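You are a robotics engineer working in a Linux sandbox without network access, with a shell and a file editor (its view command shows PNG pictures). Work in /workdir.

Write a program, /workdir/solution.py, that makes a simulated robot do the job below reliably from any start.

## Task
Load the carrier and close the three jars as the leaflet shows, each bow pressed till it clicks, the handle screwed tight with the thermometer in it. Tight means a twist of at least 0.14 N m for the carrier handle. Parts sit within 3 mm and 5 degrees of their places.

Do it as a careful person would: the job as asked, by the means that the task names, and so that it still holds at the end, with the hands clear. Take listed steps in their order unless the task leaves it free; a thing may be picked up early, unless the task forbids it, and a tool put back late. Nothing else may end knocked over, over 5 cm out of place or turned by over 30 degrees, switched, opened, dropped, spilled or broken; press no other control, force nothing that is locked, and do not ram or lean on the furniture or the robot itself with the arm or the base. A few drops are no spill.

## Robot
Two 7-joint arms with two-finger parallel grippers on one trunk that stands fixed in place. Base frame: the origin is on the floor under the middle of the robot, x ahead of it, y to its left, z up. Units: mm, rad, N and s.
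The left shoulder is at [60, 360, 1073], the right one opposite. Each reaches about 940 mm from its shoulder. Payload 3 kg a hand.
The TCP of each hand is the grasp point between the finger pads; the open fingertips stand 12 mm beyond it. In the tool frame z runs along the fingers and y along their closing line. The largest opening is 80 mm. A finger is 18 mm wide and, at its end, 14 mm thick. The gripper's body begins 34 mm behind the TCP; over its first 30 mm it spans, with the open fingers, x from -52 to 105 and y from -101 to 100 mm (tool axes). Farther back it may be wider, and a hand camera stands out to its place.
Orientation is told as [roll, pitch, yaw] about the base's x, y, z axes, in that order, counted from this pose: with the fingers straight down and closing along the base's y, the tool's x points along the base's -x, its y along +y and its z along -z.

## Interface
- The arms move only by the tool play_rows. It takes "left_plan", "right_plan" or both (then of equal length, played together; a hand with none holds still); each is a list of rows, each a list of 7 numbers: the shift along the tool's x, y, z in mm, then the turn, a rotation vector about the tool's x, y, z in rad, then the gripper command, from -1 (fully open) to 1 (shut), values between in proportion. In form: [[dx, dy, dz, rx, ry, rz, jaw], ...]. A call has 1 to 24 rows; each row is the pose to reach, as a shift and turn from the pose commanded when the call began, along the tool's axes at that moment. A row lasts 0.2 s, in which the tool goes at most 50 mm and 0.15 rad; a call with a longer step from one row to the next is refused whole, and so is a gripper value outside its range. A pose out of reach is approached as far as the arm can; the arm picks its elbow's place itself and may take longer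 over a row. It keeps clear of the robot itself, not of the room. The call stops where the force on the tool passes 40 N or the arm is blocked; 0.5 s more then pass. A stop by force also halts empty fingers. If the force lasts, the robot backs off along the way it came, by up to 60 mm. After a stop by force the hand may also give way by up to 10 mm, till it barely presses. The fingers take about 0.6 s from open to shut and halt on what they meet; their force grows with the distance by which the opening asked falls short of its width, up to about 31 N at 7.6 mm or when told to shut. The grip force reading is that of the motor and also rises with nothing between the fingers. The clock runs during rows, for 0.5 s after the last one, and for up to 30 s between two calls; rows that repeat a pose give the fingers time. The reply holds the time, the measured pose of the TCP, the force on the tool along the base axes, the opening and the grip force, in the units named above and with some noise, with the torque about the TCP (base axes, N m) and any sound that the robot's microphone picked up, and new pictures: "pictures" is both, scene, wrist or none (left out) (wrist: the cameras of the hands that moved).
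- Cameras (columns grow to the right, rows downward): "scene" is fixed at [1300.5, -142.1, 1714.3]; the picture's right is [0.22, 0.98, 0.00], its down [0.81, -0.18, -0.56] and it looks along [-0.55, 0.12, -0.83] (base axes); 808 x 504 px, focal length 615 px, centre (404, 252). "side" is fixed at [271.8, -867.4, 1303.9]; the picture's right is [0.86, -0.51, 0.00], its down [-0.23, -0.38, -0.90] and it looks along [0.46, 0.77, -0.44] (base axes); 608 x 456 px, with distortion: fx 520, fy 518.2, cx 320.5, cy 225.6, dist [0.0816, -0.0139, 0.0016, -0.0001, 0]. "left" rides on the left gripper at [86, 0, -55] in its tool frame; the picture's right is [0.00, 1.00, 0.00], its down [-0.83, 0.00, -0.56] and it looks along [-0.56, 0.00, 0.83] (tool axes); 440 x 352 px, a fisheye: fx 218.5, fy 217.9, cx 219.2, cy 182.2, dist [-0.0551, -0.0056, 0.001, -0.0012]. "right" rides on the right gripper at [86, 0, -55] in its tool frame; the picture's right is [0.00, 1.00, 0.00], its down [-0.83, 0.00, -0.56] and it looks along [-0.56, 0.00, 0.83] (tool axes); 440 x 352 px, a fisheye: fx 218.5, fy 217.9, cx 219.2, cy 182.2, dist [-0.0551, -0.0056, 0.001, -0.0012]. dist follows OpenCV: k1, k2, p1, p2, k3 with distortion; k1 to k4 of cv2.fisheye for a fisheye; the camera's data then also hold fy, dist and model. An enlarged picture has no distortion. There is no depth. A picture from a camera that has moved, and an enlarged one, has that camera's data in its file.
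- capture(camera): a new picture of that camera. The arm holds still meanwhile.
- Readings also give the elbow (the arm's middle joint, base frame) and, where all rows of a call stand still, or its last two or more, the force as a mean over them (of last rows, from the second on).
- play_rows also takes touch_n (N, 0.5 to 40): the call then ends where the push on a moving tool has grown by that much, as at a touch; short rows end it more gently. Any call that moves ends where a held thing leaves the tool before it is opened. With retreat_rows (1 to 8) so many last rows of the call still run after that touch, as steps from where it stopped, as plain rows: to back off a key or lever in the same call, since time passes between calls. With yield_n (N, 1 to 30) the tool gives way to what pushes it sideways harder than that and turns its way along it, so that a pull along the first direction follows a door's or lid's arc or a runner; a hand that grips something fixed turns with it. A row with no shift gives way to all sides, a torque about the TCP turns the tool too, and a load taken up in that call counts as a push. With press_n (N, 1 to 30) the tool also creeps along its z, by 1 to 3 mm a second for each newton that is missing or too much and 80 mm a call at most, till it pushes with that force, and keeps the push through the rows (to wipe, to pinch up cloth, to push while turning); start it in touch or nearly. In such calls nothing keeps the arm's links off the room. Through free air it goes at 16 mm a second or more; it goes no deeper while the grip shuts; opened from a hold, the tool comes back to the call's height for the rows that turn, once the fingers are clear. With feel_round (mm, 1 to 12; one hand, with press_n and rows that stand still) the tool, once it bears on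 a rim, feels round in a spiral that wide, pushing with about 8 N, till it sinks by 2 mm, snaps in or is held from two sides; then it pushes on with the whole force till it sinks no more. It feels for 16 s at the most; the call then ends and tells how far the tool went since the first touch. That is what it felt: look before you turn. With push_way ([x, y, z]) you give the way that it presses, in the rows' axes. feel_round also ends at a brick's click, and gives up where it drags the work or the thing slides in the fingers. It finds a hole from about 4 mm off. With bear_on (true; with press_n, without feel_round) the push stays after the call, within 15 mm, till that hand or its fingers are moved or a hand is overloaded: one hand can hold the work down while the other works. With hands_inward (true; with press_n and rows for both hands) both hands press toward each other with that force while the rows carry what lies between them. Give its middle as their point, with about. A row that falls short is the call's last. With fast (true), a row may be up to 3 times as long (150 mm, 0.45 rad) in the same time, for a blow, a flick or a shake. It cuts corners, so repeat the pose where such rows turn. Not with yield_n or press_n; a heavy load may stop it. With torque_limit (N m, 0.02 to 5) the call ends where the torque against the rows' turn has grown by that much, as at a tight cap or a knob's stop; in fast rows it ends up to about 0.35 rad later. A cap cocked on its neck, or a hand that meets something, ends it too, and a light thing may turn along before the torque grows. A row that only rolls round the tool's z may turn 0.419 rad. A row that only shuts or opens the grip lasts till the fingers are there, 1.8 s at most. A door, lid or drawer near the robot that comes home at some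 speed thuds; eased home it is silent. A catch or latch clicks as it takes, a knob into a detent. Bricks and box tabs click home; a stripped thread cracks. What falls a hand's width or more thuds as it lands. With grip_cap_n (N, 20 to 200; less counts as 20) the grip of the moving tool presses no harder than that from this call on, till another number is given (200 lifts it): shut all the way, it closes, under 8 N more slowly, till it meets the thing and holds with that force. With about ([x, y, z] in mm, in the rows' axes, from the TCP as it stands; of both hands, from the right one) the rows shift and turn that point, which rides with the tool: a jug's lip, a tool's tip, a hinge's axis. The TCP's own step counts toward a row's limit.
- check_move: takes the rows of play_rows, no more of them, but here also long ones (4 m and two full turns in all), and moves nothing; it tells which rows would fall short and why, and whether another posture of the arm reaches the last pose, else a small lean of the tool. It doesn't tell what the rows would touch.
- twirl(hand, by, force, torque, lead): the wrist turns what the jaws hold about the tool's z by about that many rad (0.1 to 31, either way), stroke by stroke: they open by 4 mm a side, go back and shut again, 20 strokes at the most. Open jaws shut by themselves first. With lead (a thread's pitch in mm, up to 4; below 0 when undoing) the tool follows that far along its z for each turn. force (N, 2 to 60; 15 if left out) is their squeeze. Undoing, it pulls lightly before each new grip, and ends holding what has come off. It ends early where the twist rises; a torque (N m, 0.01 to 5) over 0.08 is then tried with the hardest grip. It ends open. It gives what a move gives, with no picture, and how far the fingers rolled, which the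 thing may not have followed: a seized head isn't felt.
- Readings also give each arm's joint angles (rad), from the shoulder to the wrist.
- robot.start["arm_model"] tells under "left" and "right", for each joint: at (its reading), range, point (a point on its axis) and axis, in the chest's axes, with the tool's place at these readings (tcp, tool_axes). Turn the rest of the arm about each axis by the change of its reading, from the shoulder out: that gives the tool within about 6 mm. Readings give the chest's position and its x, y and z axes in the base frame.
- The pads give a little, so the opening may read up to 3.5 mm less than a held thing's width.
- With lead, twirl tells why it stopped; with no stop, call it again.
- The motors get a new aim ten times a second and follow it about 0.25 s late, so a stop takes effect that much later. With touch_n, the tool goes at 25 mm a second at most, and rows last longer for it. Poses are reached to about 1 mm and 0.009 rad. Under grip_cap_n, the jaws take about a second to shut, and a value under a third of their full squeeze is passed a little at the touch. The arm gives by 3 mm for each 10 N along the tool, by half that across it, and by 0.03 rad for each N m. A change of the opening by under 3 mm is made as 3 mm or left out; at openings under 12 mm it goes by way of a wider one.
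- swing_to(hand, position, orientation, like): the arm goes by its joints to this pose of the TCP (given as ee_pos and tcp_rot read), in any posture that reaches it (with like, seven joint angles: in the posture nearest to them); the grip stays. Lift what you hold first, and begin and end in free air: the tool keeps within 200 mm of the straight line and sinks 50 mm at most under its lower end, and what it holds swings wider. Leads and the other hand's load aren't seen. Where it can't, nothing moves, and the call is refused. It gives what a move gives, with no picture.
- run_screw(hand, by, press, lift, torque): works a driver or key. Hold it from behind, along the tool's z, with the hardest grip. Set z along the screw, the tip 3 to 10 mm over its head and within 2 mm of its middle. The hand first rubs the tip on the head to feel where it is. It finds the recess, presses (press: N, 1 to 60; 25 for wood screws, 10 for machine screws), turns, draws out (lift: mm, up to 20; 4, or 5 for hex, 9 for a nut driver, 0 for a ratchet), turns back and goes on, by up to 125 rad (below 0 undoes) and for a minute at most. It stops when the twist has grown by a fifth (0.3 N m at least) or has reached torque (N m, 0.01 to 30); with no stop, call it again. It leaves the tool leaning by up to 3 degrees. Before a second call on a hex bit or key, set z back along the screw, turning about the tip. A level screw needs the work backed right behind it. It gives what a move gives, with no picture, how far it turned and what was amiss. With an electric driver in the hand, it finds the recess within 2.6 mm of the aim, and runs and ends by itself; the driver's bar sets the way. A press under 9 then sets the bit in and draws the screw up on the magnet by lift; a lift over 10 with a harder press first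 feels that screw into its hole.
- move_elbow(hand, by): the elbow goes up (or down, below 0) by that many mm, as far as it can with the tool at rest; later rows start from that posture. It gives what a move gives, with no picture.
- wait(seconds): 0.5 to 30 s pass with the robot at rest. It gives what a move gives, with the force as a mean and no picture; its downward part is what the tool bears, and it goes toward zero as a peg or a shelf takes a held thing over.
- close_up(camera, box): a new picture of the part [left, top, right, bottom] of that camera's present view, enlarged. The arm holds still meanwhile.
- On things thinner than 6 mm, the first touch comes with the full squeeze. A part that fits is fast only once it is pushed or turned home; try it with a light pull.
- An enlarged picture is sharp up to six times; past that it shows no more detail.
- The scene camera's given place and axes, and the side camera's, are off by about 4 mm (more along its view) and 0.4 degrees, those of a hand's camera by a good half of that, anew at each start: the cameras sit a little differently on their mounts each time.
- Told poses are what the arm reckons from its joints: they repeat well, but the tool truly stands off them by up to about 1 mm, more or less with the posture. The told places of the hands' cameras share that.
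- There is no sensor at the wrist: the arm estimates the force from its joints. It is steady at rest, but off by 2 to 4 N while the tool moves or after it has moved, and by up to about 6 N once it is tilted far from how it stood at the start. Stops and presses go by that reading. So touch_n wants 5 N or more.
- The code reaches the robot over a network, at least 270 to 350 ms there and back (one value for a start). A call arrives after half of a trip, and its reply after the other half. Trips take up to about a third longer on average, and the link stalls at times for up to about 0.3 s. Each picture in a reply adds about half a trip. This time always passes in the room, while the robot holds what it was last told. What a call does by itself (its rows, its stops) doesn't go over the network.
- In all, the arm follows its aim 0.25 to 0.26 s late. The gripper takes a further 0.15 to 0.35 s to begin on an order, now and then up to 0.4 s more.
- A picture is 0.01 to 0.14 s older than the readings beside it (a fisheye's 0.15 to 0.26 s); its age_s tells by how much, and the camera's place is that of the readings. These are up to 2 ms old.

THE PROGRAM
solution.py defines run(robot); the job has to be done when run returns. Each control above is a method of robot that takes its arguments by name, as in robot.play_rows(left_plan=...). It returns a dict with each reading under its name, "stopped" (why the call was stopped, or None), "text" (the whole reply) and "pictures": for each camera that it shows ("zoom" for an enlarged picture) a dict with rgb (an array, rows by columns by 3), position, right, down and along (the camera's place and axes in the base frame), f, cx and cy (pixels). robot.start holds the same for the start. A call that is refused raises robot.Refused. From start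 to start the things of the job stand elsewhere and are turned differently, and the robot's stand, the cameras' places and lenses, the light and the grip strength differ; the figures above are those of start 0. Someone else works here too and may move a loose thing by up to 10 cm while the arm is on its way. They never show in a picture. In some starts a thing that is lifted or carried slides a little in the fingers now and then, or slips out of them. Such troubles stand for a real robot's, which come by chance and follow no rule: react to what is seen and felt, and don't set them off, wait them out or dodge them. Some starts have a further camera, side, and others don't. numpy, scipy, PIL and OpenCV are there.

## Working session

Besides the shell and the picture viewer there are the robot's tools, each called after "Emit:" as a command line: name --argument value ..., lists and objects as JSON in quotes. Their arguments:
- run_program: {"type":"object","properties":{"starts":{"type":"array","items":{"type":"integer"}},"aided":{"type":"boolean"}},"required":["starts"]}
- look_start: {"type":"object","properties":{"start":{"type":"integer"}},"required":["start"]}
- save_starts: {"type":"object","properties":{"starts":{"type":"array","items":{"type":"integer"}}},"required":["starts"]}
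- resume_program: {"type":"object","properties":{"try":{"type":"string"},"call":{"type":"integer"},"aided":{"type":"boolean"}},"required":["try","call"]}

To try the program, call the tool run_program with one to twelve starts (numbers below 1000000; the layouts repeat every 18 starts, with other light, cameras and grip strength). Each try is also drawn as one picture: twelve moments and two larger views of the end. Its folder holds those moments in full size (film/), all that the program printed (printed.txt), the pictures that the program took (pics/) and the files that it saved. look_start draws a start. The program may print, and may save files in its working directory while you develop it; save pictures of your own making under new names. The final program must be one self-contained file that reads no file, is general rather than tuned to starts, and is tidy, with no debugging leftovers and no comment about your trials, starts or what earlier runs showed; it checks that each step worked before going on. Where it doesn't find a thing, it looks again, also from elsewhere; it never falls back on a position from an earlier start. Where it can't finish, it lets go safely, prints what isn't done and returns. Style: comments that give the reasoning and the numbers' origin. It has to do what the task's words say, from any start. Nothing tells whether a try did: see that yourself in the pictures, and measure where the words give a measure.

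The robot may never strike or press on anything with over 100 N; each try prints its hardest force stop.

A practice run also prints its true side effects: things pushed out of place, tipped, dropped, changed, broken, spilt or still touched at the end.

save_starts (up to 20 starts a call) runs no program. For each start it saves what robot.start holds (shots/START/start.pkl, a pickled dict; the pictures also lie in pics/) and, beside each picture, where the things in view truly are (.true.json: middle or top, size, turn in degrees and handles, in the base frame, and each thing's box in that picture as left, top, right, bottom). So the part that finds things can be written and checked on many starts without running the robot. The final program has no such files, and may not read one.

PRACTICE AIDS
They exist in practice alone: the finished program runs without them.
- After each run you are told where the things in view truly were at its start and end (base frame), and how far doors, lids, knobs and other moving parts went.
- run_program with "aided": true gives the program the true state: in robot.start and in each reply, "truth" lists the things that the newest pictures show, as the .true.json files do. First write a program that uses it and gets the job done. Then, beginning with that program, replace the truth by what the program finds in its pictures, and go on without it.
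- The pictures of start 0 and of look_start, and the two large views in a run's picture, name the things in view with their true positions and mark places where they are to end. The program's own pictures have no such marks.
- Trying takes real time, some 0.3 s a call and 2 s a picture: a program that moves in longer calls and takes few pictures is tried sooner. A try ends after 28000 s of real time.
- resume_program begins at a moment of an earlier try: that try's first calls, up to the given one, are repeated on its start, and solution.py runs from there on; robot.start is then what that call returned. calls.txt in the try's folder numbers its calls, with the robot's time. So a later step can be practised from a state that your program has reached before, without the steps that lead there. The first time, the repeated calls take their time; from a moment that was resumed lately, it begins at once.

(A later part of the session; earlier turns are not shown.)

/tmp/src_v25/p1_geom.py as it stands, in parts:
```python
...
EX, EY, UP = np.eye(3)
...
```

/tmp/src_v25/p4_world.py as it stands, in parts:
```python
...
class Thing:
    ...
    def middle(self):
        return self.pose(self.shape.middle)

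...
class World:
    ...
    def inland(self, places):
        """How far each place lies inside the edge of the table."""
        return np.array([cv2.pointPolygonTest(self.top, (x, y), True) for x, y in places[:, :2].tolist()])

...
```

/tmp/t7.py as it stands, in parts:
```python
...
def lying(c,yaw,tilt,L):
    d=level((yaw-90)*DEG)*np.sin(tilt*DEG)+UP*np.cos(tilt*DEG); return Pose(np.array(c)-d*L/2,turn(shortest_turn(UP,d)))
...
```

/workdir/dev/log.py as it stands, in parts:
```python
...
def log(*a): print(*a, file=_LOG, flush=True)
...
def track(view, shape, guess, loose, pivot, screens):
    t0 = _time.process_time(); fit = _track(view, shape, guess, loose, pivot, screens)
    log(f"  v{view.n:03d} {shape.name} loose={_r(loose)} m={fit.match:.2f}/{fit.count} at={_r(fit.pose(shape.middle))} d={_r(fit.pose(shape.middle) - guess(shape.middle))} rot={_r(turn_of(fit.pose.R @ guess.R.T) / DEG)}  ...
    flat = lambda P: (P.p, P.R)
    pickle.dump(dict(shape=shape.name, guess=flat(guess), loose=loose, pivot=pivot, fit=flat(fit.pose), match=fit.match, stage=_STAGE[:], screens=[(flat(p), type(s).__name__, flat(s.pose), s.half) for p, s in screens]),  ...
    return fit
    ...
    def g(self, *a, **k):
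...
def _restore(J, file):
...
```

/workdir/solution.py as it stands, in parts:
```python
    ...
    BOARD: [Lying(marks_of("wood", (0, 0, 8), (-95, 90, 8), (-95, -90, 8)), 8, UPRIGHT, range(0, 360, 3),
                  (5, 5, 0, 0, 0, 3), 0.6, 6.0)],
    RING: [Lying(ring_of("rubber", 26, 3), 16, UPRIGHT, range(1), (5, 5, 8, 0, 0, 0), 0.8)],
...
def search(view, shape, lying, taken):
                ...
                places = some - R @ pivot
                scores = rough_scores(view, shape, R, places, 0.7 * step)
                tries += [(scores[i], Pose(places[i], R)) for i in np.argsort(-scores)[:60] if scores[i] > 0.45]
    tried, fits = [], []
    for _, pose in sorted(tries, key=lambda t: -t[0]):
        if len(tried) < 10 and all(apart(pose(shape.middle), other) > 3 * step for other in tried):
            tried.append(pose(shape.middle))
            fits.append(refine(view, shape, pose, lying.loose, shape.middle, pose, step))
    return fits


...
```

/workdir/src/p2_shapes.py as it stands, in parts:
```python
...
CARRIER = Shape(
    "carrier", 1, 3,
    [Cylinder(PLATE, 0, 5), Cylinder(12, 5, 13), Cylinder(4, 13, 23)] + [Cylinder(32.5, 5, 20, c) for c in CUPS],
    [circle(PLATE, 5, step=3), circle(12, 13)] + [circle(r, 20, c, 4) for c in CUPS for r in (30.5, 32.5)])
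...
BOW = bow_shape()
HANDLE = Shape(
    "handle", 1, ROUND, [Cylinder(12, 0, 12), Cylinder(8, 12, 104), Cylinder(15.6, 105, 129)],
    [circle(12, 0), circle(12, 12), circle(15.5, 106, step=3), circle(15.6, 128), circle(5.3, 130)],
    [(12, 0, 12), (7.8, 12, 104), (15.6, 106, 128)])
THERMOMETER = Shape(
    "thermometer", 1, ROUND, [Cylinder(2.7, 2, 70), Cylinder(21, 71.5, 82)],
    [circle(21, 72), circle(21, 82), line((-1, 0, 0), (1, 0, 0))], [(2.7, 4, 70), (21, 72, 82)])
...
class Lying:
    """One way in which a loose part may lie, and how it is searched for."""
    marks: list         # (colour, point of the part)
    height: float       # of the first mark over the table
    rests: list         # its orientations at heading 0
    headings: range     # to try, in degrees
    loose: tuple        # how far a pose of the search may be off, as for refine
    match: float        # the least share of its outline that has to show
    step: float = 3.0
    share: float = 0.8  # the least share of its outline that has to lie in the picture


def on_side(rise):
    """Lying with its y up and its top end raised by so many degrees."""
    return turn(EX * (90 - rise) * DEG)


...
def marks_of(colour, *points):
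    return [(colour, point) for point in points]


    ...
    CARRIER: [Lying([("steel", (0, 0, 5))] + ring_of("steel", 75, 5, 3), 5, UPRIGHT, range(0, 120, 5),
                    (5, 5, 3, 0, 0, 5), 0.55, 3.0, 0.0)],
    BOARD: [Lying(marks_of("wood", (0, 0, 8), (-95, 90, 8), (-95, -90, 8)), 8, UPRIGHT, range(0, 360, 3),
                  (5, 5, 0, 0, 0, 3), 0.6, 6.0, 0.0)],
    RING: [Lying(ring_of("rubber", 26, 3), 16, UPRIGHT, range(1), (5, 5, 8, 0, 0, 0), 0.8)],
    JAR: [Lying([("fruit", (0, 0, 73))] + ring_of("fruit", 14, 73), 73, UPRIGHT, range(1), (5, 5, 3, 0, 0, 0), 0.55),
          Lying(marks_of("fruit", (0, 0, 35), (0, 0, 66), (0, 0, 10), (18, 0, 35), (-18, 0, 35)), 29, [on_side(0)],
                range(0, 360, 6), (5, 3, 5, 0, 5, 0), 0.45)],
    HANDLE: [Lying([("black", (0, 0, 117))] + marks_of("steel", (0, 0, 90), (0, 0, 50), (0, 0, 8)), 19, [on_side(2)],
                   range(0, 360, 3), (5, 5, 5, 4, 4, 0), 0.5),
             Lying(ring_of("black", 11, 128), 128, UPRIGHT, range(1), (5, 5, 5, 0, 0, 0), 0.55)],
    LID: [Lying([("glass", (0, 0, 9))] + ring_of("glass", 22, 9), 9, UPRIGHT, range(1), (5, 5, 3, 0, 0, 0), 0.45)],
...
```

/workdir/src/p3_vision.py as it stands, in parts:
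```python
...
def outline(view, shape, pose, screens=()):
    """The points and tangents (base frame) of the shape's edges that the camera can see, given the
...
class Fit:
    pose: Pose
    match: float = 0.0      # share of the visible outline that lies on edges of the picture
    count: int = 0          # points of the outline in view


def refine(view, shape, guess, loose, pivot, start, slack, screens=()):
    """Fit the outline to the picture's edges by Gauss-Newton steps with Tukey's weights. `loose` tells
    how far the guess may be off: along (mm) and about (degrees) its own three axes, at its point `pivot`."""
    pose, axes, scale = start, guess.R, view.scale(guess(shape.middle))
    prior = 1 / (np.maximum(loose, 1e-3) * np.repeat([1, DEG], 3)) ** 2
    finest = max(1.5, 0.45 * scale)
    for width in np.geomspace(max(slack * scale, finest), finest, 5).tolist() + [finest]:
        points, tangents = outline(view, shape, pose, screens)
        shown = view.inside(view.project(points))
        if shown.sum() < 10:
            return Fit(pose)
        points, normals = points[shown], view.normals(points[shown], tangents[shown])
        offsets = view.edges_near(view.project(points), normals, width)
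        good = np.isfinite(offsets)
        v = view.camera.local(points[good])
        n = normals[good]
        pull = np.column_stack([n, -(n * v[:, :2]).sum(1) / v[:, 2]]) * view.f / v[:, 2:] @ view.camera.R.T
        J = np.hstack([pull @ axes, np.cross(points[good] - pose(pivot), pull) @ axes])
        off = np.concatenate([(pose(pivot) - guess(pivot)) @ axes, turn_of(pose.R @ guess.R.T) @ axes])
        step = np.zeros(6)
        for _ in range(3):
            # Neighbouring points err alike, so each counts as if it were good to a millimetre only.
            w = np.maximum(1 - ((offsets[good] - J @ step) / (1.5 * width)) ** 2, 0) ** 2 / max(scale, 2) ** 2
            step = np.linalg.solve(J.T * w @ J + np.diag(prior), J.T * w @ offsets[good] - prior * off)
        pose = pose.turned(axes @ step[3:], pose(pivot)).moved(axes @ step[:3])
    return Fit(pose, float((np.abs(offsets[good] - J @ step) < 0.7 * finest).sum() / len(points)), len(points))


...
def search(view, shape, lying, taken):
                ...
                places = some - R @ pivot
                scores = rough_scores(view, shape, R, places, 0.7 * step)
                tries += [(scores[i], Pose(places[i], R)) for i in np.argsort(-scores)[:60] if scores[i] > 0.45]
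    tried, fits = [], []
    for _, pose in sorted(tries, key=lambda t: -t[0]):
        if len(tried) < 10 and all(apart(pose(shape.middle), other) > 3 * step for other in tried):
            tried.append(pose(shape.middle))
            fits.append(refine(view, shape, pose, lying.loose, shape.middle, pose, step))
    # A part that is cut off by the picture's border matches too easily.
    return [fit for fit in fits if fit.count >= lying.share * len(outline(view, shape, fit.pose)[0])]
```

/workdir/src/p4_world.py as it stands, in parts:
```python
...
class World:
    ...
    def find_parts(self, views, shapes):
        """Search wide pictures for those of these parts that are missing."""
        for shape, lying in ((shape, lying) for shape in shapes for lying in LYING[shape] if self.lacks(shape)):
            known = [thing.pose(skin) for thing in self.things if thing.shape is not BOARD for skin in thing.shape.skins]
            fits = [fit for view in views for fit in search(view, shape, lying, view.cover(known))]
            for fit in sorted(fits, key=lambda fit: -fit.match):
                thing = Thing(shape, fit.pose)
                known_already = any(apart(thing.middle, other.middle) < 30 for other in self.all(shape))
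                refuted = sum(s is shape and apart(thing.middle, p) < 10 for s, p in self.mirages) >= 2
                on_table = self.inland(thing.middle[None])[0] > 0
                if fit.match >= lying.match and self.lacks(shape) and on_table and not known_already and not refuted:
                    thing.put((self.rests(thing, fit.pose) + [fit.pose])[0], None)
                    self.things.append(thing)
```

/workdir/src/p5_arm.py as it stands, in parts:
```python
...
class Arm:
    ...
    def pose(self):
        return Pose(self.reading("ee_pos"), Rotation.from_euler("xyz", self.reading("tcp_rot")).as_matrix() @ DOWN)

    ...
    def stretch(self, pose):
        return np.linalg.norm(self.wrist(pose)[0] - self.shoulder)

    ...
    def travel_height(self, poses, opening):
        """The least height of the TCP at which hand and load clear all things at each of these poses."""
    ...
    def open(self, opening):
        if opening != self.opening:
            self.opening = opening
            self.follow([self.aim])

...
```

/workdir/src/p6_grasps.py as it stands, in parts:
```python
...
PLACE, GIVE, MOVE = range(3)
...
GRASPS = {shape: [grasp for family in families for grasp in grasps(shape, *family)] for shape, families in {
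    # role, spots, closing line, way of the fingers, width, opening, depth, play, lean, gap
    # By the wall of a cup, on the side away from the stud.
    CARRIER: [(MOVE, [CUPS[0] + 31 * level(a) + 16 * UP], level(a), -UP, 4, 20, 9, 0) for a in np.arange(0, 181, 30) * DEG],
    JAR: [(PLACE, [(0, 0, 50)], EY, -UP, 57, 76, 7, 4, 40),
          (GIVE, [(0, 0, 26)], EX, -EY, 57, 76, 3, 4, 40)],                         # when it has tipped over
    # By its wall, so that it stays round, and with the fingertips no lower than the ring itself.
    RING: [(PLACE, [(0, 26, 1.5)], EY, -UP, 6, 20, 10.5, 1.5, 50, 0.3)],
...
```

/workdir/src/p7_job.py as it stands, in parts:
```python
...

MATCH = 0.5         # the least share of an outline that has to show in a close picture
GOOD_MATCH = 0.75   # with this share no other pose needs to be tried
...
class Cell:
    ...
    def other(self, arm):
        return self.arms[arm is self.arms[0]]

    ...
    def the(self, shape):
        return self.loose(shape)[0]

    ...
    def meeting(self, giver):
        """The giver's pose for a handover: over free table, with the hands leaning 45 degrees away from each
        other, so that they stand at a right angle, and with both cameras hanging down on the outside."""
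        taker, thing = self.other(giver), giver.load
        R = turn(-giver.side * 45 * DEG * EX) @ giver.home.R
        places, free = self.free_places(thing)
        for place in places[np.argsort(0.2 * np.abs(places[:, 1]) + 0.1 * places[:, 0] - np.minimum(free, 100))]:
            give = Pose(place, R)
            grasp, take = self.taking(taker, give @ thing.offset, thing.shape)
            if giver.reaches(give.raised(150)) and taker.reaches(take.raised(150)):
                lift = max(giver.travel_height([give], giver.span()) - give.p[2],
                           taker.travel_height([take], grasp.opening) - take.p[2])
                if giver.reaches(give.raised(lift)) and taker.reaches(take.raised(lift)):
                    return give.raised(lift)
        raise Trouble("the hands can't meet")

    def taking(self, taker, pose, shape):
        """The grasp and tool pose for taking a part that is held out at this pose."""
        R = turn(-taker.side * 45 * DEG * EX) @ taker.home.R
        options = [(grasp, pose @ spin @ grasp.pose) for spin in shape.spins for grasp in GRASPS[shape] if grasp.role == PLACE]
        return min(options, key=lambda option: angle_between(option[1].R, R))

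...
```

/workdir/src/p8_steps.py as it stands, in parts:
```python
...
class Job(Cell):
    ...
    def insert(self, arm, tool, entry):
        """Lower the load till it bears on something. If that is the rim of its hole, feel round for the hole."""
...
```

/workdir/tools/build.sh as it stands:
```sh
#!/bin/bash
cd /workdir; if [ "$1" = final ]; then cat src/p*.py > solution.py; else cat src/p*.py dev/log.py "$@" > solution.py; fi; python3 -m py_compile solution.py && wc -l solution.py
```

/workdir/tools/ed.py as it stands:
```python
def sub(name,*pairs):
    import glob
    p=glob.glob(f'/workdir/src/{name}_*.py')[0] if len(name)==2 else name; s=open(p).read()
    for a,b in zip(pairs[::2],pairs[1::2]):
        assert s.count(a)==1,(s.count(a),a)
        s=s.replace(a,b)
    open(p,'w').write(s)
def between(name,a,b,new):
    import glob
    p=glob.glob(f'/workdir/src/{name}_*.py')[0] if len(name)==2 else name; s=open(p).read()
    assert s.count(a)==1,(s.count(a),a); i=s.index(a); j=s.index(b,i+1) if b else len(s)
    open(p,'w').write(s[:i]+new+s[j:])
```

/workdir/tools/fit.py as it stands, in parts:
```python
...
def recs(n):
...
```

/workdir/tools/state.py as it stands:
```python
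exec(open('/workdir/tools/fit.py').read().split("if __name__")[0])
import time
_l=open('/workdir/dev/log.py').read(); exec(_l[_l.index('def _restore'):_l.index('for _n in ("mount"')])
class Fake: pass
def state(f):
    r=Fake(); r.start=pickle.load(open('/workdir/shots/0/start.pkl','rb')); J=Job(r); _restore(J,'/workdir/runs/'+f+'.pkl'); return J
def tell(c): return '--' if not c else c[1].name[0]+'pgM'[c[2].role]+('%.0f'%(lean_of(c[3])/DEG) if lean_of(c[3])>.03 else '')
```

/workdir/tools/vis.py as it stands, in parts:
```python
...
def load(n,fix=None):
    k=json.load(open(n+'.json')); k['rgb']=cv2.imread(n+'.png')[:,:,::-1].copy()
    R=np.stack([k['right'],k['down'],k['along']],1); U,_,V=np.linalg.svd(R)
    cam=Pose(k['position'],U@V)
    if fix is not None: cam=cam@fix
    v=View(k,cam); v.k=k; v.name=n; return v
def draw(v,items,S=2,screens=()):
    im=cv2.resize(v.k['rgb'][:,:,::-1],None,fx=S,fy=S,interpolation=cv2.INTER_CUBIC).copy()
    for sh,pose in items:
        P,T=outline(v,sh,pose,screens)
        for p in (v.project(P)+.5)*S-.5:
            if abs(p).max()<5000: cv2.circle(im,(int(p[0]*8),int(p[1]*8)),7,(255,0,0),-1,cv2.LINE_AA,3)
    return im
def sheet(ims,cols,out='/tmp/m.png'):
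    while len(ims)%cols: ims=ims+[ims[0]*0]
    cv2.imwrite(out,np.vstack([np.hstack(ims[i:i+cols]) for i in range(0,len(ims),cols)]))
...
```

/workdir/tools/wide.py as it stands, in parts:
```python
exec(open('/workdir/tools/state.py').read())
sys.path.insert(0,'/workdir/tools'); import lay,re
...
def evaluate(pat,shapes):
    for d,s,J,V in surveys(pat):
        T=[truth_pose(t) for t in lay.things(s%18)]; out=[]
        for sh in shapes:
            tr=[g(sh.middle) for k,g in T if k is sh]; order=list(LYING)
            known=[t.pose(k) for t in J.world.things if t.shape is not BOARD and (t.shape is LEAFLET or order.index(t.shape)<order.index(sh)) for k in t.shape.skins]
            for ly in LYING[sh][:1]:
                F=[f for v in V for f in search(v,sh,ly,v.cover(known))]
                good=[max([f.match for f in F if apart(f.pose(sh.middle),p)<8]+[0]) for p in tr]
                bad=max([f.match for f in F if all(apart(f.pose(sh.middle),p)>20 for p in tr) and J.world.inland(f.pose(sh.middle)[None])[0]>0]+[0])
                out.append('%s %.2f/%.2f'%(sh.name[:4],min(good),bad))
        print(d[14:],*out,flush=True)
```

```bash
cd /workdir && python3 - <<'E'
import sys; sys.path.insert(0,'/workdir/tools')
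from ed import *
sub('p3','''    # A part that is cut off by the picture's border matches too easily.
    return [fit for fit in fits if fit.count >= lying.share * len(outline(view, shape, fit.pose)[0])]''','    return fits',
'''    count: int = 0          # points of the outline in view''','''    shown: float = 0.0      # share of the outline that lies in the picture''',
'''.sum() / len(points)), len(points))''','''.sum() / len(points)), shown.mean())''')
sub('p2','''    share: float = 0.8  # the least share of its outline that has to lie in the picture
''','','0.6, 6.0, 0.0)','0.6, 6.0)','0.55, 3.0, 0.0)]','0.55)]')
sub('p4','''            for fit in sorted(fits, key=lambda fit: -fit.match):''','''            # What is cut off by a picture's border matches more easily, so it ranks lower.
            for fit in sorted(fits, key=lambda fit: -fit.match * fit.shown):''')
sub('/workdir/dev/log.py','{fit.count}','{fit.shown:.1f}')
sub('/workdir/tools/wide.py','good=[max([f.match for','good=[max([f.match*f.shown for','bad=max([f.match for','bad=max([f.match*f.shown for')
E
cat > /tmp/e.py <<'E'
exec(open('/workdir/tools/wide.py').read())
evaluate('02[2345]_*',[THERMOMETER])
out={}
for f in sorted(glob.glob('/workdir/runs/02[4-9]_*/v*.pkl')):
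    R=recs(f[:-4]); r=max(R,key=lambda r:r['match'])
    if r['shape'] in (HANDLE,THERMOMETER):
        st=r['stage'][-1] if r['stage'] else ''
        if st=='pick': st+='_near' if max(r['loose'])<=2 else ''
        F=track(load(f[:-4]),r['shape'],r['guess'],r['loose'],r['pivot'],r['screens']); out.setdefault((r['shape'].name,st),[]).append(F.match)
for k,v in sorted(out.items()): print(k,np.sort(v))
E
time python3 /tmp/e.py
```

```text
023_start13 ther 0.70/0.51
024_start13 ther 0.65/0.43
025_start1 ther 0.64/0.50
025_start10 ther 0.68/0.37
025_start11 ther 0.74/0.57
025_start12 ther 0.56/0.41
025_start14 ther 0.69/0.50
025_start15 ther 0.59/0.56
025_start16 ther 0.71/0.44
025_start3 ther 0.68/0.39
025_start6 ther 0.63/0.43
025_start7 ther 0.57/0.51
025_start8 ther 0.63/0.00
025_start9 ther 0.60/0.45
('handle', 'check') [0.62 0.67 0.68 0.68 0.68 0.7  0.71 0.71 0.72 0.73]
('handle', 'pick') [0.47 0.59 0.62 0.63 0.64 0.64 0.64 0.65 0.66 0.66 0.67 0.69 0.69 0.69 0.69 0.7  0.7  0.71 0.71 0.74 0.79 0.81 0.85]
('handle', 'pick_near') [0.57 0.62 0.68 0.73 0.73 0.73 0.74 0.78 0.82 0.83 0.84 0.86 0.86 0.86]
('handle', 'sight_held') [0.35 0.62 0.63 0.66 0.66 0.67 0.68 0.69 0.71 0.71 0.72 0.73 0.73 0.73 0.74 0.74 0.74 0.75 0.75 0.75 0.76 0.76]
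('thermometer', 'check') [0.83 0.9  0.91 0.91 0.91 0.93 0.93 0.93 0.94 0.96]
('thermometer', 'pick') [0.13 0.19 0.19 0.2  0.25 0.26 0.31 0.65 0.68 0.7  0.73 0.74 0.79 0.79 0.81 0.83 0.84 0.85 0.87 0.88]
('thermometer', 'pick_near') [0.53 0.59 0.61 0.62 0.63 0.64 0.66 0.67 0.69 0.7  0.74 0.75 0.8 ]
('thermometer', 'sight_held') [0.78 0.78 0.81 0.81 0.81 0.82 0.82 0.83 0.84 0.84 0.84 0.85 0.86 0.87 0.88 0.88 0.88 0.89 0.9  0.9 ]
real	3m12.063s
user	3m11.664s
sys	0m0.303s
```

```bash
cd /workdir && cat > /tmp/e.py <<'E'
exec(open('/workdir/tools/state.py').read())
ims=[]
for f in sorted(glob.glob('/workdir/runs/02[4-9]_*/v*.pkl')):
    R=recs(f[:-4]); r=max(R,key=lambda r:r['match'])
    if r['shape'] is HANDLE and r['stage'] and r['stage'][-1] in('pick','sight_held'):
        v=load(f[:-4]); F=track(v,HANDLE,r['guess'],r['loose'],r['pivot'],r['screens'])
        if F.match<.55:
            print(f,F.match,r['match'],r['loose'],F.pose(HANDLE.middle)-r['fit'](HANDLE.middle),r['guess'](HANDLE.middle)-r['fit'](HANDLE.middle),[round(track(v,HANDLE,q['guess'],q['loose'],q['pivot'],q['screens']).match,2) for q in R])
            ims+=[draw(v,[(HANDLE,F.pose)],1,r['screens']),draw(v,[(HANDLE,r['fit'])],1,r['screens'])]
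sheet(ims,4)
E
time python3 /tmp/e.py
```

```text
/workdir/runs/025_start10/v097.pkl 0.47126436781609193 0.6008230452674898 [4.  1.5 4.  4.  4.  0. ] [-0.75 -0.15  0.01] [-1.41 -1.89  0.29] [0.47, 0.53, 0.67]
/workdir/runs/025_start15/v107.pkl 0.3548387096774194 0.6822916666666666 [5.   7.62 7.62 6.25 3.84 0.  ] [-1.32  9.06 -0.76] [ 2.47 -3.73 -0.16] [0.7, 0.35]
real	0m48.005s
user	0m47.923s
sys	0m0.264s
```

View /tmp/m.png

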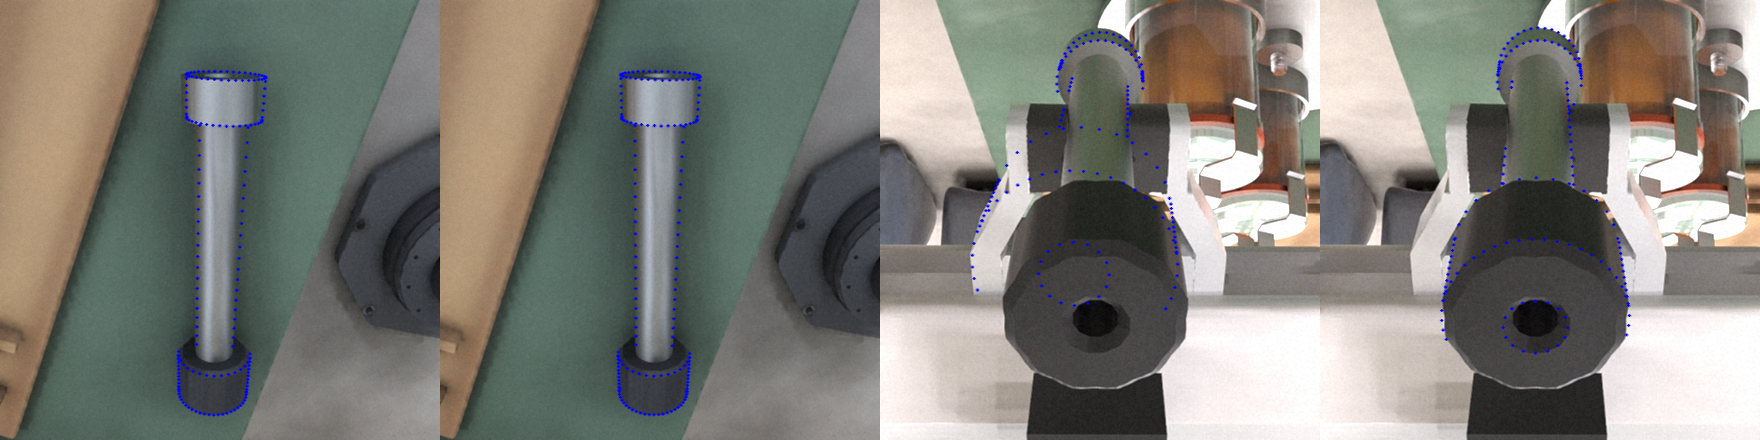

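```bash
cd /workdir && python3 - <<'E'
import sys; sys.path.insert(0,'/workdir/tools')
from ed import *
sub('p7','MATCH = 0.5         #','MATCH = 0.45        #',
'''        for place in places[np.argsort(0.2 * np.abs(places[:, 1]) + 0.1 * places[:, 0] - np.minimum(free, 100))]:
''','''        # A part that falls may bounce 100 mm, which should take it neither off the table nor among the jars.
        safety = np.minimum(self.world.inland(places), 150) + np.minimum(np.hypot(*(places - self.the(CARRIER).middle)[:, :2].T), 250)
        for place in places[np.argsort(0.2 * np.abs(places[:, 1]) + 0.1 * places[:, 0] - np.minimum(free, 100) - safety)]:
''')
sub('p2',''', 0.55),
          Lying(marks_of("fruit", (0, 0, 35), (0, 0, 66), (0, 0, 10), (18, 0, 35), (-18, 0, 35)), 29, [on_side(0)],
                range(0, 360, 6), (5, 3, 5, 0, 5, 0), 0.45)],''',', 0.55)],')
sub('p6',''',
          (GIVE, [(0, 0, 26)], EX, -EY, 57, 76, 3, 4, 40)],                         # when it has tipped over''','],')
E
cat > /tmp/e.py <<'E'
exec(open('/workdir/tools/state.py').read())
for d in sorted(glob.glob('/workdir/runs/025_*')):
    for f in sorted(glob.glob(d+'/s0*.pkl')):
        s=pickle.load(open(f,'rb')); a=[k for k,x in enumerate(s['arms']) if x[3] is not None and x[4][0] in('bow','handle')]
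        if a:
            import re
            J=state(f[14:-4]) if 0 else None
            r=Fake(); r.start=pickle.load(open('/workdir/shots/0/start.pkl','rb')); J=Job(r)
            for x in s['arms']: pass
            try: _restore(J,f)
            except Exception as e: print(e); continue
            arm=J.arms[a[0]]; sh=arm.load.shape
            if sh is BOW and arm.load.offset.R[2,2]**2<.2:
                arm.grasp=[g for g in GRASPS[BOW] if g.role==GIVE][0]; J.link.readings[arm.name+'_gripper_width']=62
                if abs(arm.load.offset.p[1])<3: m=J.meeting(arm); print(d[-8:],J.the(CARRIER).pose.p[:2].round(),m.p.round(),arm.stretch(m).round(),J.other(arm).stretch(J.taking(J.other(arm),m@arm.load.offset,BOW)[1]).round(),J.world.inland(m.p[None]).round()); break
E
python3 /tmp/e.py; tools/build.sh
```

```text
5_start1 [691.  -1.] [700. 260. 877.] 555.0 705.0 [175.]
_start10 [682.   8.] [680. 260. 877.] 536.0 688.0 [155.]
_start11 [692.   2.] [680. 260. 877.] 536.0 688.0 [155.]
_start14 [630. -94.] [680. 260. 877.] 536.0 688.0 [155.]
_start15 [792. -74.] [680. 200. 877.] 534.0 653.0 [160.]
_start16 [683. -16.] [680. 240. 877.] 534.0 677.0 [155.]
5_start3 [690.  11.] [ 660.  300. 1050.] 534.0 703.0 [135.]
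5_start6 [ 750. -141.] [780. 120. 877.] 641.0 701.0 [260.]
5_start7 [682.  18.] [ 680.  280. 1028.] 545.0 704.0 [155.]
5_start8 [675.  21.] [ 680.  280. 1027.] 545.0 702.0 [155.]
5_start9 [ 788. -166.] [700.  80. 877.] 624.0 563.0 [175.]
1745 solution.py
```

```bash
cd /workdir && cat > /tmp/e.py <<'E'
exec(open('/workdir/tools/state.py').read())
for d in ('025_start3','025_start8','025_start7'):
    for f in sorted(glob.glob('/workdir/runs/'+d+'/s0*.pkl')):
        s=pickle.load(open(f,'rb')); a=[k for k,x in enumerate(s['arms']) if x[3] is not None and x[4][0] in('bow',)]
        if a:
            J=state(f[14:-4]); arm=J.arms[a[0]]
            if arm.load.offset.R[2,2]**2<.2 and abs(arm.load.offset.p[1])<3:
                arm.grasp=[g for g in GRASPS[BOW] if g.role==GIVE][0]; J.link.readings[arm.name+'_gripper_width']=62
                m=J.meeting(arm); T=J.other(arm); g,t=J.taking(T,m@arm.load.offset,BOW)
                print(f[14:],m.p.round(),arm.travel_height([m],62),T.travel_height([t],32),t.p.round(),arm.load.middle.round(),arm.load.offset.R[:,2].round(1))
E
python3 /tmp/e.py
```

```text
025_start3/s0261.pkl [ 660.  300. 1050.] 877.2903679018718 1063.8885951639043 [ 660.  275. 1064.] [ 563.  303. 1072.] [-1.  0.  0.]
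025_start3/s0304.pkl [ 660.  300. 1050.] 877.2903679018718 1063.8144791166794 [ 660.  275. 1064.] [ 562.  303. 1072.] [-1. -0. -0.]
025_start3/s0367.pkl [680. 260. 877.] 877.2903679018718 877.7882661492666 [680. 235. 891.] [ 562.  303. 1072.] [-1. -0.  0.]
025_start8/s0251.pkl [ 680.  280. 1027.] 877.2903679018718 1040.5546516067834 [ 680.  255. 1041.] [ 562.  303. 1071.] [-1. -0.  0.]
025_start8/s0265.pkl [ 680.  280. 1027.] 877.2903679018718 1040.282636996056 [ 680.  255. 1040.] [ 562.  303. 1071.] [-1.  0.  0.]
025_start8/s0309.pkl [ 680.  280. 1026.] 877.2903679018718 1040.6693992115192 [ 680.  254. 1041.] [ 563.  303. 1071.] [-1. -0.  0.]
025_start8/s0322.pkl [ 680.  280. 1028.] 877.2903679018718 1041.122573099874 [ 680.  255. 1041.] [ 562.  303. 1072.] [-1.  0. -0.]
025_start8/s0363.pkl [ 680.  280. 1027.] 877.2903679018718 1040.865107961264 [ 680.  255. 1041.] [ 562.  303. 1072.] [-1.  0.  0.]
025_start7/s0258.pkl [ 680.  280. 1028.] 877.2903679018718 1042.087341482494 [ 680.  256. 1042.] [ 562.  303. 1073.] [-1.  0.  0.]
025_start7/s0304.pkl [ 680.  280. 1028.] 877.2903679018718 1040.7400209589005 [ 680.  255. 1041.] [ 562.  303. 1071.] [-1. -0. -0.]
025_start7/s0370.pkl [ 680.  280. 1028.] 877.2903679018718 1040.8731626360886 [ 680.  255. 1041.] [ 562.  303. 1072.] [-1.  0. -0.]
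```

```bash
cd /workdir && tools/build.sh && wc -l solution.py src/*.py && python -c "import ast;ast.parse(open('solution.py').read())" && ls runs | tail -5
```

```text
1745 solution.py
  1745 solution.py
   165 src/p1_geom.py
   155 src/p2_shapes.py
   216 src/p3_vision.py
   113 src/p4_world.py
   259 src/p5_arm.py
    95 src/p6_grasps.py
   292 src/p7_job.py
   355 src/p8_steps.py
  3395 total
025_start9
026_start14
027_start14
028_start12
029_start8
```

```bash
cd /workdir && cat src/p7_job.py
```

```text
# ---------------------------------------------------------------- looking and planning

MATCH = 0.45        # the least share of an outline that has to show in a close picture
GOOD_MATCH = 0.75   # with this share no other pose needs to be tried
HOVER = 100         # a hand this far back from its grasp has the part in the middle of its picture


def hover(tool):
    return tool @ Pose((0, 0, -HOVER))


class Cell:
    """Both arms and what they know: finding things, and choosing how to take them and where to put them."""

    def __init__(self, robot):
        self.link, self.world = Link(robot), World()
        self.arms = [Arm(self.link, self.world, name) for name in ("left", "right")]
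        self.lane = None        # the stretch along which the carrier is to slide
        self.failed = []        # tool poses at which a pick went wrong

    def other(self, arm):
        return self.arms[arm is self.arms[0]]

    def use(self, arm):
        """The hands don't keep clear of each other, so one waits at its own side while the other works."""
        self.other(arm).park()
        return arm

    def overview(self, x, y, z):
        """A picture straight down from there, 64 degrees wide. The camera goes ahead of the hand,
        and the hand leans out by 24 degrees, so that the fingers stay at the picture's edge."""
        arm = self.use(self.arms[int(y < 0)])
        eye = np.array([np.clip(x, 600, 850), np.clip(y, -520, 520), z])
        outward = arm.side * max(0, arm.side * heading(eye - arm.shoulder))     # spares the last joint
        R = turn(outward * UP) @ turn(-24 * DEG * EY) @ turn(np.pi * UP) @ DOWN
        goal = Pose(eye - R @ CAMERA.p, R)
        arm.glide(arm.aim.raised(max(0, goal.p[2] - arm.aim.p[2])), goal)
        return arm, arm.snap([119, 42, 319, 242])

    def survey(self, shift=0):
        """Eight overlapping pictures that take in all that the arms can reach, each with its arm."""
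        return [self.overview(x - shift, side * (y + shift), 1150 - shift)
                for side in (1, -1) for x, y in ((650, 150), (850, 150), (850, 450), (650, 450))]

    def explore(self):
        """Find the carrier, use it to set the cameras right, and then find the rest in the same pictures."""
        for arm in self.arms:
            arm.lens = Pose()
        shots = self.survey()
        views = [view for _, view in shots]
        self.world.find_furniture(views)
        self.world.find_parts(views, [CARRIER])
        for arm in self.arms[::-1]:
            self.calibrate(arm)
        for arm, view in shots:
            view.camera = view.camera @ arm.lens
        self.world.find_furniture(views)
        self.world.find_parts(views, LYING)
        if self.world.lacks(BOARD):
            self.find(BOARD)

    def find(self, shape, near=None):
        """Look for a part that isn't known: from three places over where it was, then all over the table."""
        for shift in ((0, 0), (-70, 70), (70, -70)) if near is not None else ():
            self.world.find_parts([self.overview(*(near[:2] + shift), 1080)[1]], [shape])
            if not self.world.lacks(shape):
                return
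        for shift in (0, 50):
            self.world.find_parts([view for _, view in self.survey(shift)], [shape])
            if not self.world.lacks(shape):
                return

    def lose(self, thing):
        """Forget where the thing was, and look for it. What stands in the carrier has moved with it."""
        known = self.world.things
        self.world.things = [other for other in known if thing not in (other, other.base)]
        try:
            self.find(thing.shape, thing.middle)
        finally:
            if thing.shape is CARRIER:
                for found in self.world.all(CARRIER):
                    thing.put(CARRIER.spun_like(found.pose, thing.pose.R), None)
                self.world.things = known

    def lookout(self, arm, point, yaw):
        """A pose with the point on the camera's axis, 210 mm off, as near this yaw as the arm can."""
        outward = turn(heading(point - arm.shoulder) * UP)
        for lean, off in sorted(grid([0, 15, 30, 45], range(-90, 91, 15)).tolist(), key=lambda o: o[0] + abs(o[1])):
            R = outward @ turn(-lean * DEG * EY) @ turn((yaw + off) * DEG * UP) @ DOWN
            pose = Pose(point - R @ CAMERA((0, 0, 210)), R)
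            lift = max(0, arm.travel_height([pose], arm.span()) - pose.p[2])
            if lift < 40 and arm.reaches(pose.raised(lift)):
                return pose.raised(lift)
        raise Trouble(f"the {arm.name} camera can't get near enough")

    def visit(self, thing):
        """Bring the nearer camera close to the thing; gives its arm."""
        arm = self.use(self.arms[int(thing.middle[1] < 0)])
        arm.travel(self.lookout(arm, thing.middle, 0))
        return arm

    def calibrate(self, arm):
        """The camera sits up to about 6 mm off its told place. Seen from three sides, the carrier has
        to come out at one place, level and on the table; least squares give the camera's shift and turn."""
        for _ in range(3):
            rows, sights = [], 0
            carrier = self.the(CARRIER)
            for yaw in (0, -90, -180):
                self.use(arm).travel(self.lookout(arm, carrier.middle, yaw * arm.side))
                view, fit_from = self.gaze(arm, carrier)
                fit = fit_from(carrier.pose, (5, 5, 4, 1, 1, 3))
                if fit.match < MATCH:
                    break
                R, lever = view.camera.R, np.cross(np.eye(3), view.camera.local(fit.pose.p))
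                lean = shortest_turn(UP, fit.pose.R[:, 2])
                # Unknowns: shift, turn, the carrier's place. A fit is good to 0.4 mm and 0.2 degrees.
                rows += [np.column_stack([-R, R @ lever, np.eye(3), fit.pose.p]) / 0.4,
                         np.column_stack([0 * R, -R, 0 * R, lean])[:2] / (0.2 * DEG)]
                sights += 1
            if sights < 3:
                self.lose(carrier)
                continue
            priors = np.column_stack([np.eye(9), TABLE * np.eye(9)[8]]) * np.array([1 / 3] * 3 + [4 / DEG] * 3 + [0, 0, 2])[:, None]
            system = np.vstack(rows + [priors])
            x = np.linalg.lstsq(system[:, :9], system[:, 9], rcond=None)[0]
            if np.abs(system[:, :9] @ x - system[:, 9]).max() < 4:
                arm.lens = arm.lens @ Pose(x[:3], turn(x[3:6]))
                carrier.put(Pose(x[6:], turn(heading(fit.pose.R[:, 0]) * UP)), None)
                return
        raise Trouble(f"the {arm.name} camera's pictures of the carrier don't agree")

    def loose(self, shape):
        """The parts of this kind that lie about; it looks for them if none is known."""
        if all(thing.base for thing in self.world.all(shape)):
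            self.find(shape)
        things = [thing for thing in self.world.all(shape) if not thing.base]
        if not things:
            raise Trouble(f"no {shape.name} is to be seen")
        return things

    def the(self, shape):
        return self.loose(shape)[0]

    def gaze(self, arm, thing):
        """Take a close picture. Gives it, and a function that fits the thing in it near a pose."""
        shape, middle = thing.shape, thing.middle
        view = arm.look(middle + (thing.skin - middle) * (1 + 8 / shape.radius))
        screens = self.world.screens(but=thing) + arm.screens(True) + self.other(arm).screens(False)
        pivot = thing.base.grasp.spot if thing.base in self.arms else shape.middle
        spin_shows = [1] * 5 + [shape.symmetry != ROUND]
        return view, lambda pose, loose: track(view, shape, pose, np.multiply(loose, spin_shows), pivot, screens)

    def sight(self, arm, thing, loose, looser):
        """Correct the thing's pose by a close picture; tells whether it showed there.
        A looser fit has more ways to match by chance, so it has to do clearly better."""
        fit_from = self.gaze(arm, thing)[1]
        fit = fit_from(thing.pose, loose)
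        if fit.match < GOOD_MATCH:
            other = fit_from(thing.pose, looser)
            fit = other if other.match > max(fit.match, MATCH) + 0.12 else fit
        if fit.match >= MATCH:
            thing.put(fit.pose, thing.base)
        return fit.match >= MATCH

    def sight_lying(self, arm, thing):
        """The same for a thing that lies about, most likely flat. If it doesn't show, it is searched for."""
        fit_from = self.gaze(arm, thing)[1]

        def resting(pose):
            return [fit_from(rest, at_rest(thing.shape, rest)) for rest in self.world.rests(thing, pose)]

        fits = resting(thing.pose)
        if all(fit.match < GOOD_MATCH for fit in fits):
            anyhow = fit_from(thing.pose, ANYHOW)
            sunk = max(0, TABLE - anyhow.pose(thing.shape.skin)[:, 2].min())
            fits += resting(anyhow.pose) + [Fit(anyhow.pose.raised(sunk), anyhow.match - 0.12)]
        fit = max(fits, key=lambda fit: fit.match)
        if fit.match >= MATCH:
            thing.put(fit.pose, None)
        else:
            self.world.mirages.append((thing.shape, thing.middle))
            self.lose(thing)
        return fit.match >= MATCH

    def sight_held(self, arm, thing):
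        """See how the thing lies in the hand that holds it. If the picture doesn't tell, the grasp does."""
        across = np.abs(thing.offset.R)
        loose = np.concatenate([IN_HAND[:3] @ across, IN_HAND[3:] @ across])
        loose[:3] += thing.base is not arm      # the two arms' readings differ by about a millimetre
        self.sight(arm, thing, loose, 2.5 * loose)

    def sight_carrier(self, arm):
        carrier = self.the(CARRIER)
        if not self.sight(arm, carrier, (3, 3, 0.7, 0, 0, 2), (8, 8, 0.7, 0, 0, 12)):
            self.world.astray.append(carrier)
            raise Trouble("the carrier isn't where it was")
        return carrier

    def choose(self, thing, allowed=lambda arm, tool: True):
        """The best way to pick the thing up, as (cost, arm, grasp, tool pose), or None."""
        options = []
        for spin, grasp in itertools.product(thing.shape.spins, GRASPS[thing.shape]):
            tool = thing.pose @ spin @ grasp.pose
            if 2 * DEG < abs(tool.R[2, 1]) < 12 * DEG:      # on a part that lies a little aslant, the pads stay level
                closing = tool.R[:, 1]
                tool = tool.turned(shortest_turn(closing, closing * (1, 1, 0)), (thing.pose @ spin)(grasp.spot))
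            if lean_of(tool) < 55 * DEG:
                cost = 200 * grasp.role + grasp.cost + lean_of(tool) / DEG
                cost += 150 * sum(apart(tool.p, bad.p) < 15 and angle_between(tool.R, bad.R) < 0.3 for bad in self.failed)
                for arm in self.arms:
                    if all(map(arm.reaches, (tool, tool.raised(HOVER), hover(tool)))):
                        effort = 0.05 * arm.stretch(tool) + max(0, arm.stretch(tool) - 700) + 2 * abs(arm.twist(tool))
                        effort += 4 * angle_between(tool.R, arm.aim.R) + 0.02 * apart(tool.p, arm.aim.p)
                        # 6 mm of room round the hand are better than the 2 that will do.
                        options += [(cost + effort + extra, margin, arm, grasp, tool) for margin, extra in ((6, 0), (2, 40))]
        for cost, margin, arm, grasp, tool in sorted(options, key=lambda option: option[0]):
            lift = max(0, grasp.gap - arm.room(tool, grasp.opening, margin, [thing]))
            if lift <= grasp.play and allowed(arm, tool):
                return cost, arm, grasp, tool.raised(lift)
        return None

    def free_places(self, but):
        """Places well on the table, and how far each lies from the nearest thing or the carrier's lane."""
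        places = grid(np.arange(560.0, 900, 20), np.arange(-620.0, 621, 20), [TABLE])
        places = places[self.world.inland(places) > 70]
        skins = np.vstack([thing.skin[:, :2] for thing in self.world.things if thing is not but])
        free = cKDTree(skins).query(places[:, :2])[0]
        if self.lane:
            free = np.minimum(free, from_stretch(places, *self.lane) - PLATE)
        return places, free

    def resting_pose(self, arm):
        """The tool pose that puts the load down on a free spot, from where it is easy to take."""
        thing, held = arm.load, arm.pose
        if thing.shape is THERMOMETER and arm.grasp.role == PLACE:      # it can't stand, so it is laid down
            held = held.turned(60 * DEG * held.R[:, 1], thing.middle)
        places, free = self.free_places(thing)
        stretch = np.hypot(*(places - arm.shoulder)[:, :2].T)
        merit = np.minimum(free, 130) - 0.05 * np.hypot(*(places - thing.middle)[:, :2].T) - np.maximum(stretch - 740, 0)
        offset, fallback = thing.offset, None
        for place, angle in itertools.product(places[np.argsort(-merit)[:15]], (0, 45, -45, 90, -90, 135, -135, 180)):
            tool = held.turned(angle * DEG * UP, thing.middle).moved(place - thing.middle)
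            tool = tool.raised(TABLE - (tool @ offset)(thing.shape.skin)[:, 2].min())
            lift = max(0, 0.3 - arm.room(tool, arm.grasp.opening, 6, [thing]))
            if lift < 10 and arm.reaches(tool) and arm.reaches(tool.raised(HOVER)):
                fallback = fallback or tool.raised(lift)
                thing.put(tool @ offset, None)
                choice = self.choose(thing)
                thing.base, thing.offset = arm, offset
                if choice and choice[2].role != MOVE:
                    return tool.raised(lift)
        if not fallback:
            raise Trouble(f"there is no room to put the {thing.shape.name} down")
        return fallback

    def meeting(self, giver):
        """The giver's pose for a handover: over free table, with the hands leaning 45 degrees away from each
        other, so that they stand at a right angle, and with both cameras hanging down on the outside."""
        taker, thing = self.other(giver), giver.load
        R = turn(-giver.side * 45 * DEG * EX) @ giver.home.R
        places, free = self.free_places(thing)
        # A part that falls may bounce 100 mm, which should take it neither off the table nor among the jars.
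        safety = np.minimum(self.world.inland(places), 150) + np.minimum(np.hypot(*(places - self.the(CARRIER).middle)[:, :2].T), 250)
        for place in places[np.argsort(0.2 * np.abs(places[:, 1]) + 0.1 * places[:, 0] - np.minimum(free, 100) - safety)]:
            give = Pose(place, R)
            grasp, take = self.taking(taker, give @ thing.offset, thing.shape)
            if giver.reaches(give.raised(150)) and taker.reaches(take.raised(150)):
                lift = max(giver.travel_height([give], giver.span()) - give.p[2],
                           taker.travel_height([take], grasp.opening) - take.p[2])
                if giver.reaches(give.raised(lift)) and taker.reaches(take.raised(lift)):
                    return give.raised(lift)
        raise Trouble("the hands can't meet")

    def taking(self, taker, pose, shape):
        """The grasp and tool pose for taking a part that is held out at this pose."""
        R = turn(-taker.side * 45 * DEG * EX) @ taker.home.R
        options = [(grasp, pose @ spin @ grasp.pose) for spin in shape.spins for grasp in GRASPS[shape] if grasp.role == PLACE]
        return min(options, key=lambda option: angle_between(option[1].R, R))

    def placing(self, arm, seat_pose):
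        """The seat's pose, spun so that the arm can best put its load there."""
        options = []
        for spin in arm.load.shape.spins:
            tool = seat_pose @ spin @ arm.load.offset.inv()
            if arm.reaches(tool) and arm.reaches(tool.raised(HOVER)):
                cost = arm.stretch(tool) / 30 + abs(arm.twist(tool))
                options.append((cost + 0.5 * angle_between(tool.R, arm.aim.R), spin, tool))
        for _, spin, tool in sorted(options, key=lambda option: option[0]):
            if arm.room(tool, arm.grasp.opening, 2, [arm.load]) > -12:      # a ring is let go 10 mm over its seat
                return spin
        raise Trouble(f"the {arm.name} hand can't get to the {arm.load.shape.name}'s place")
```

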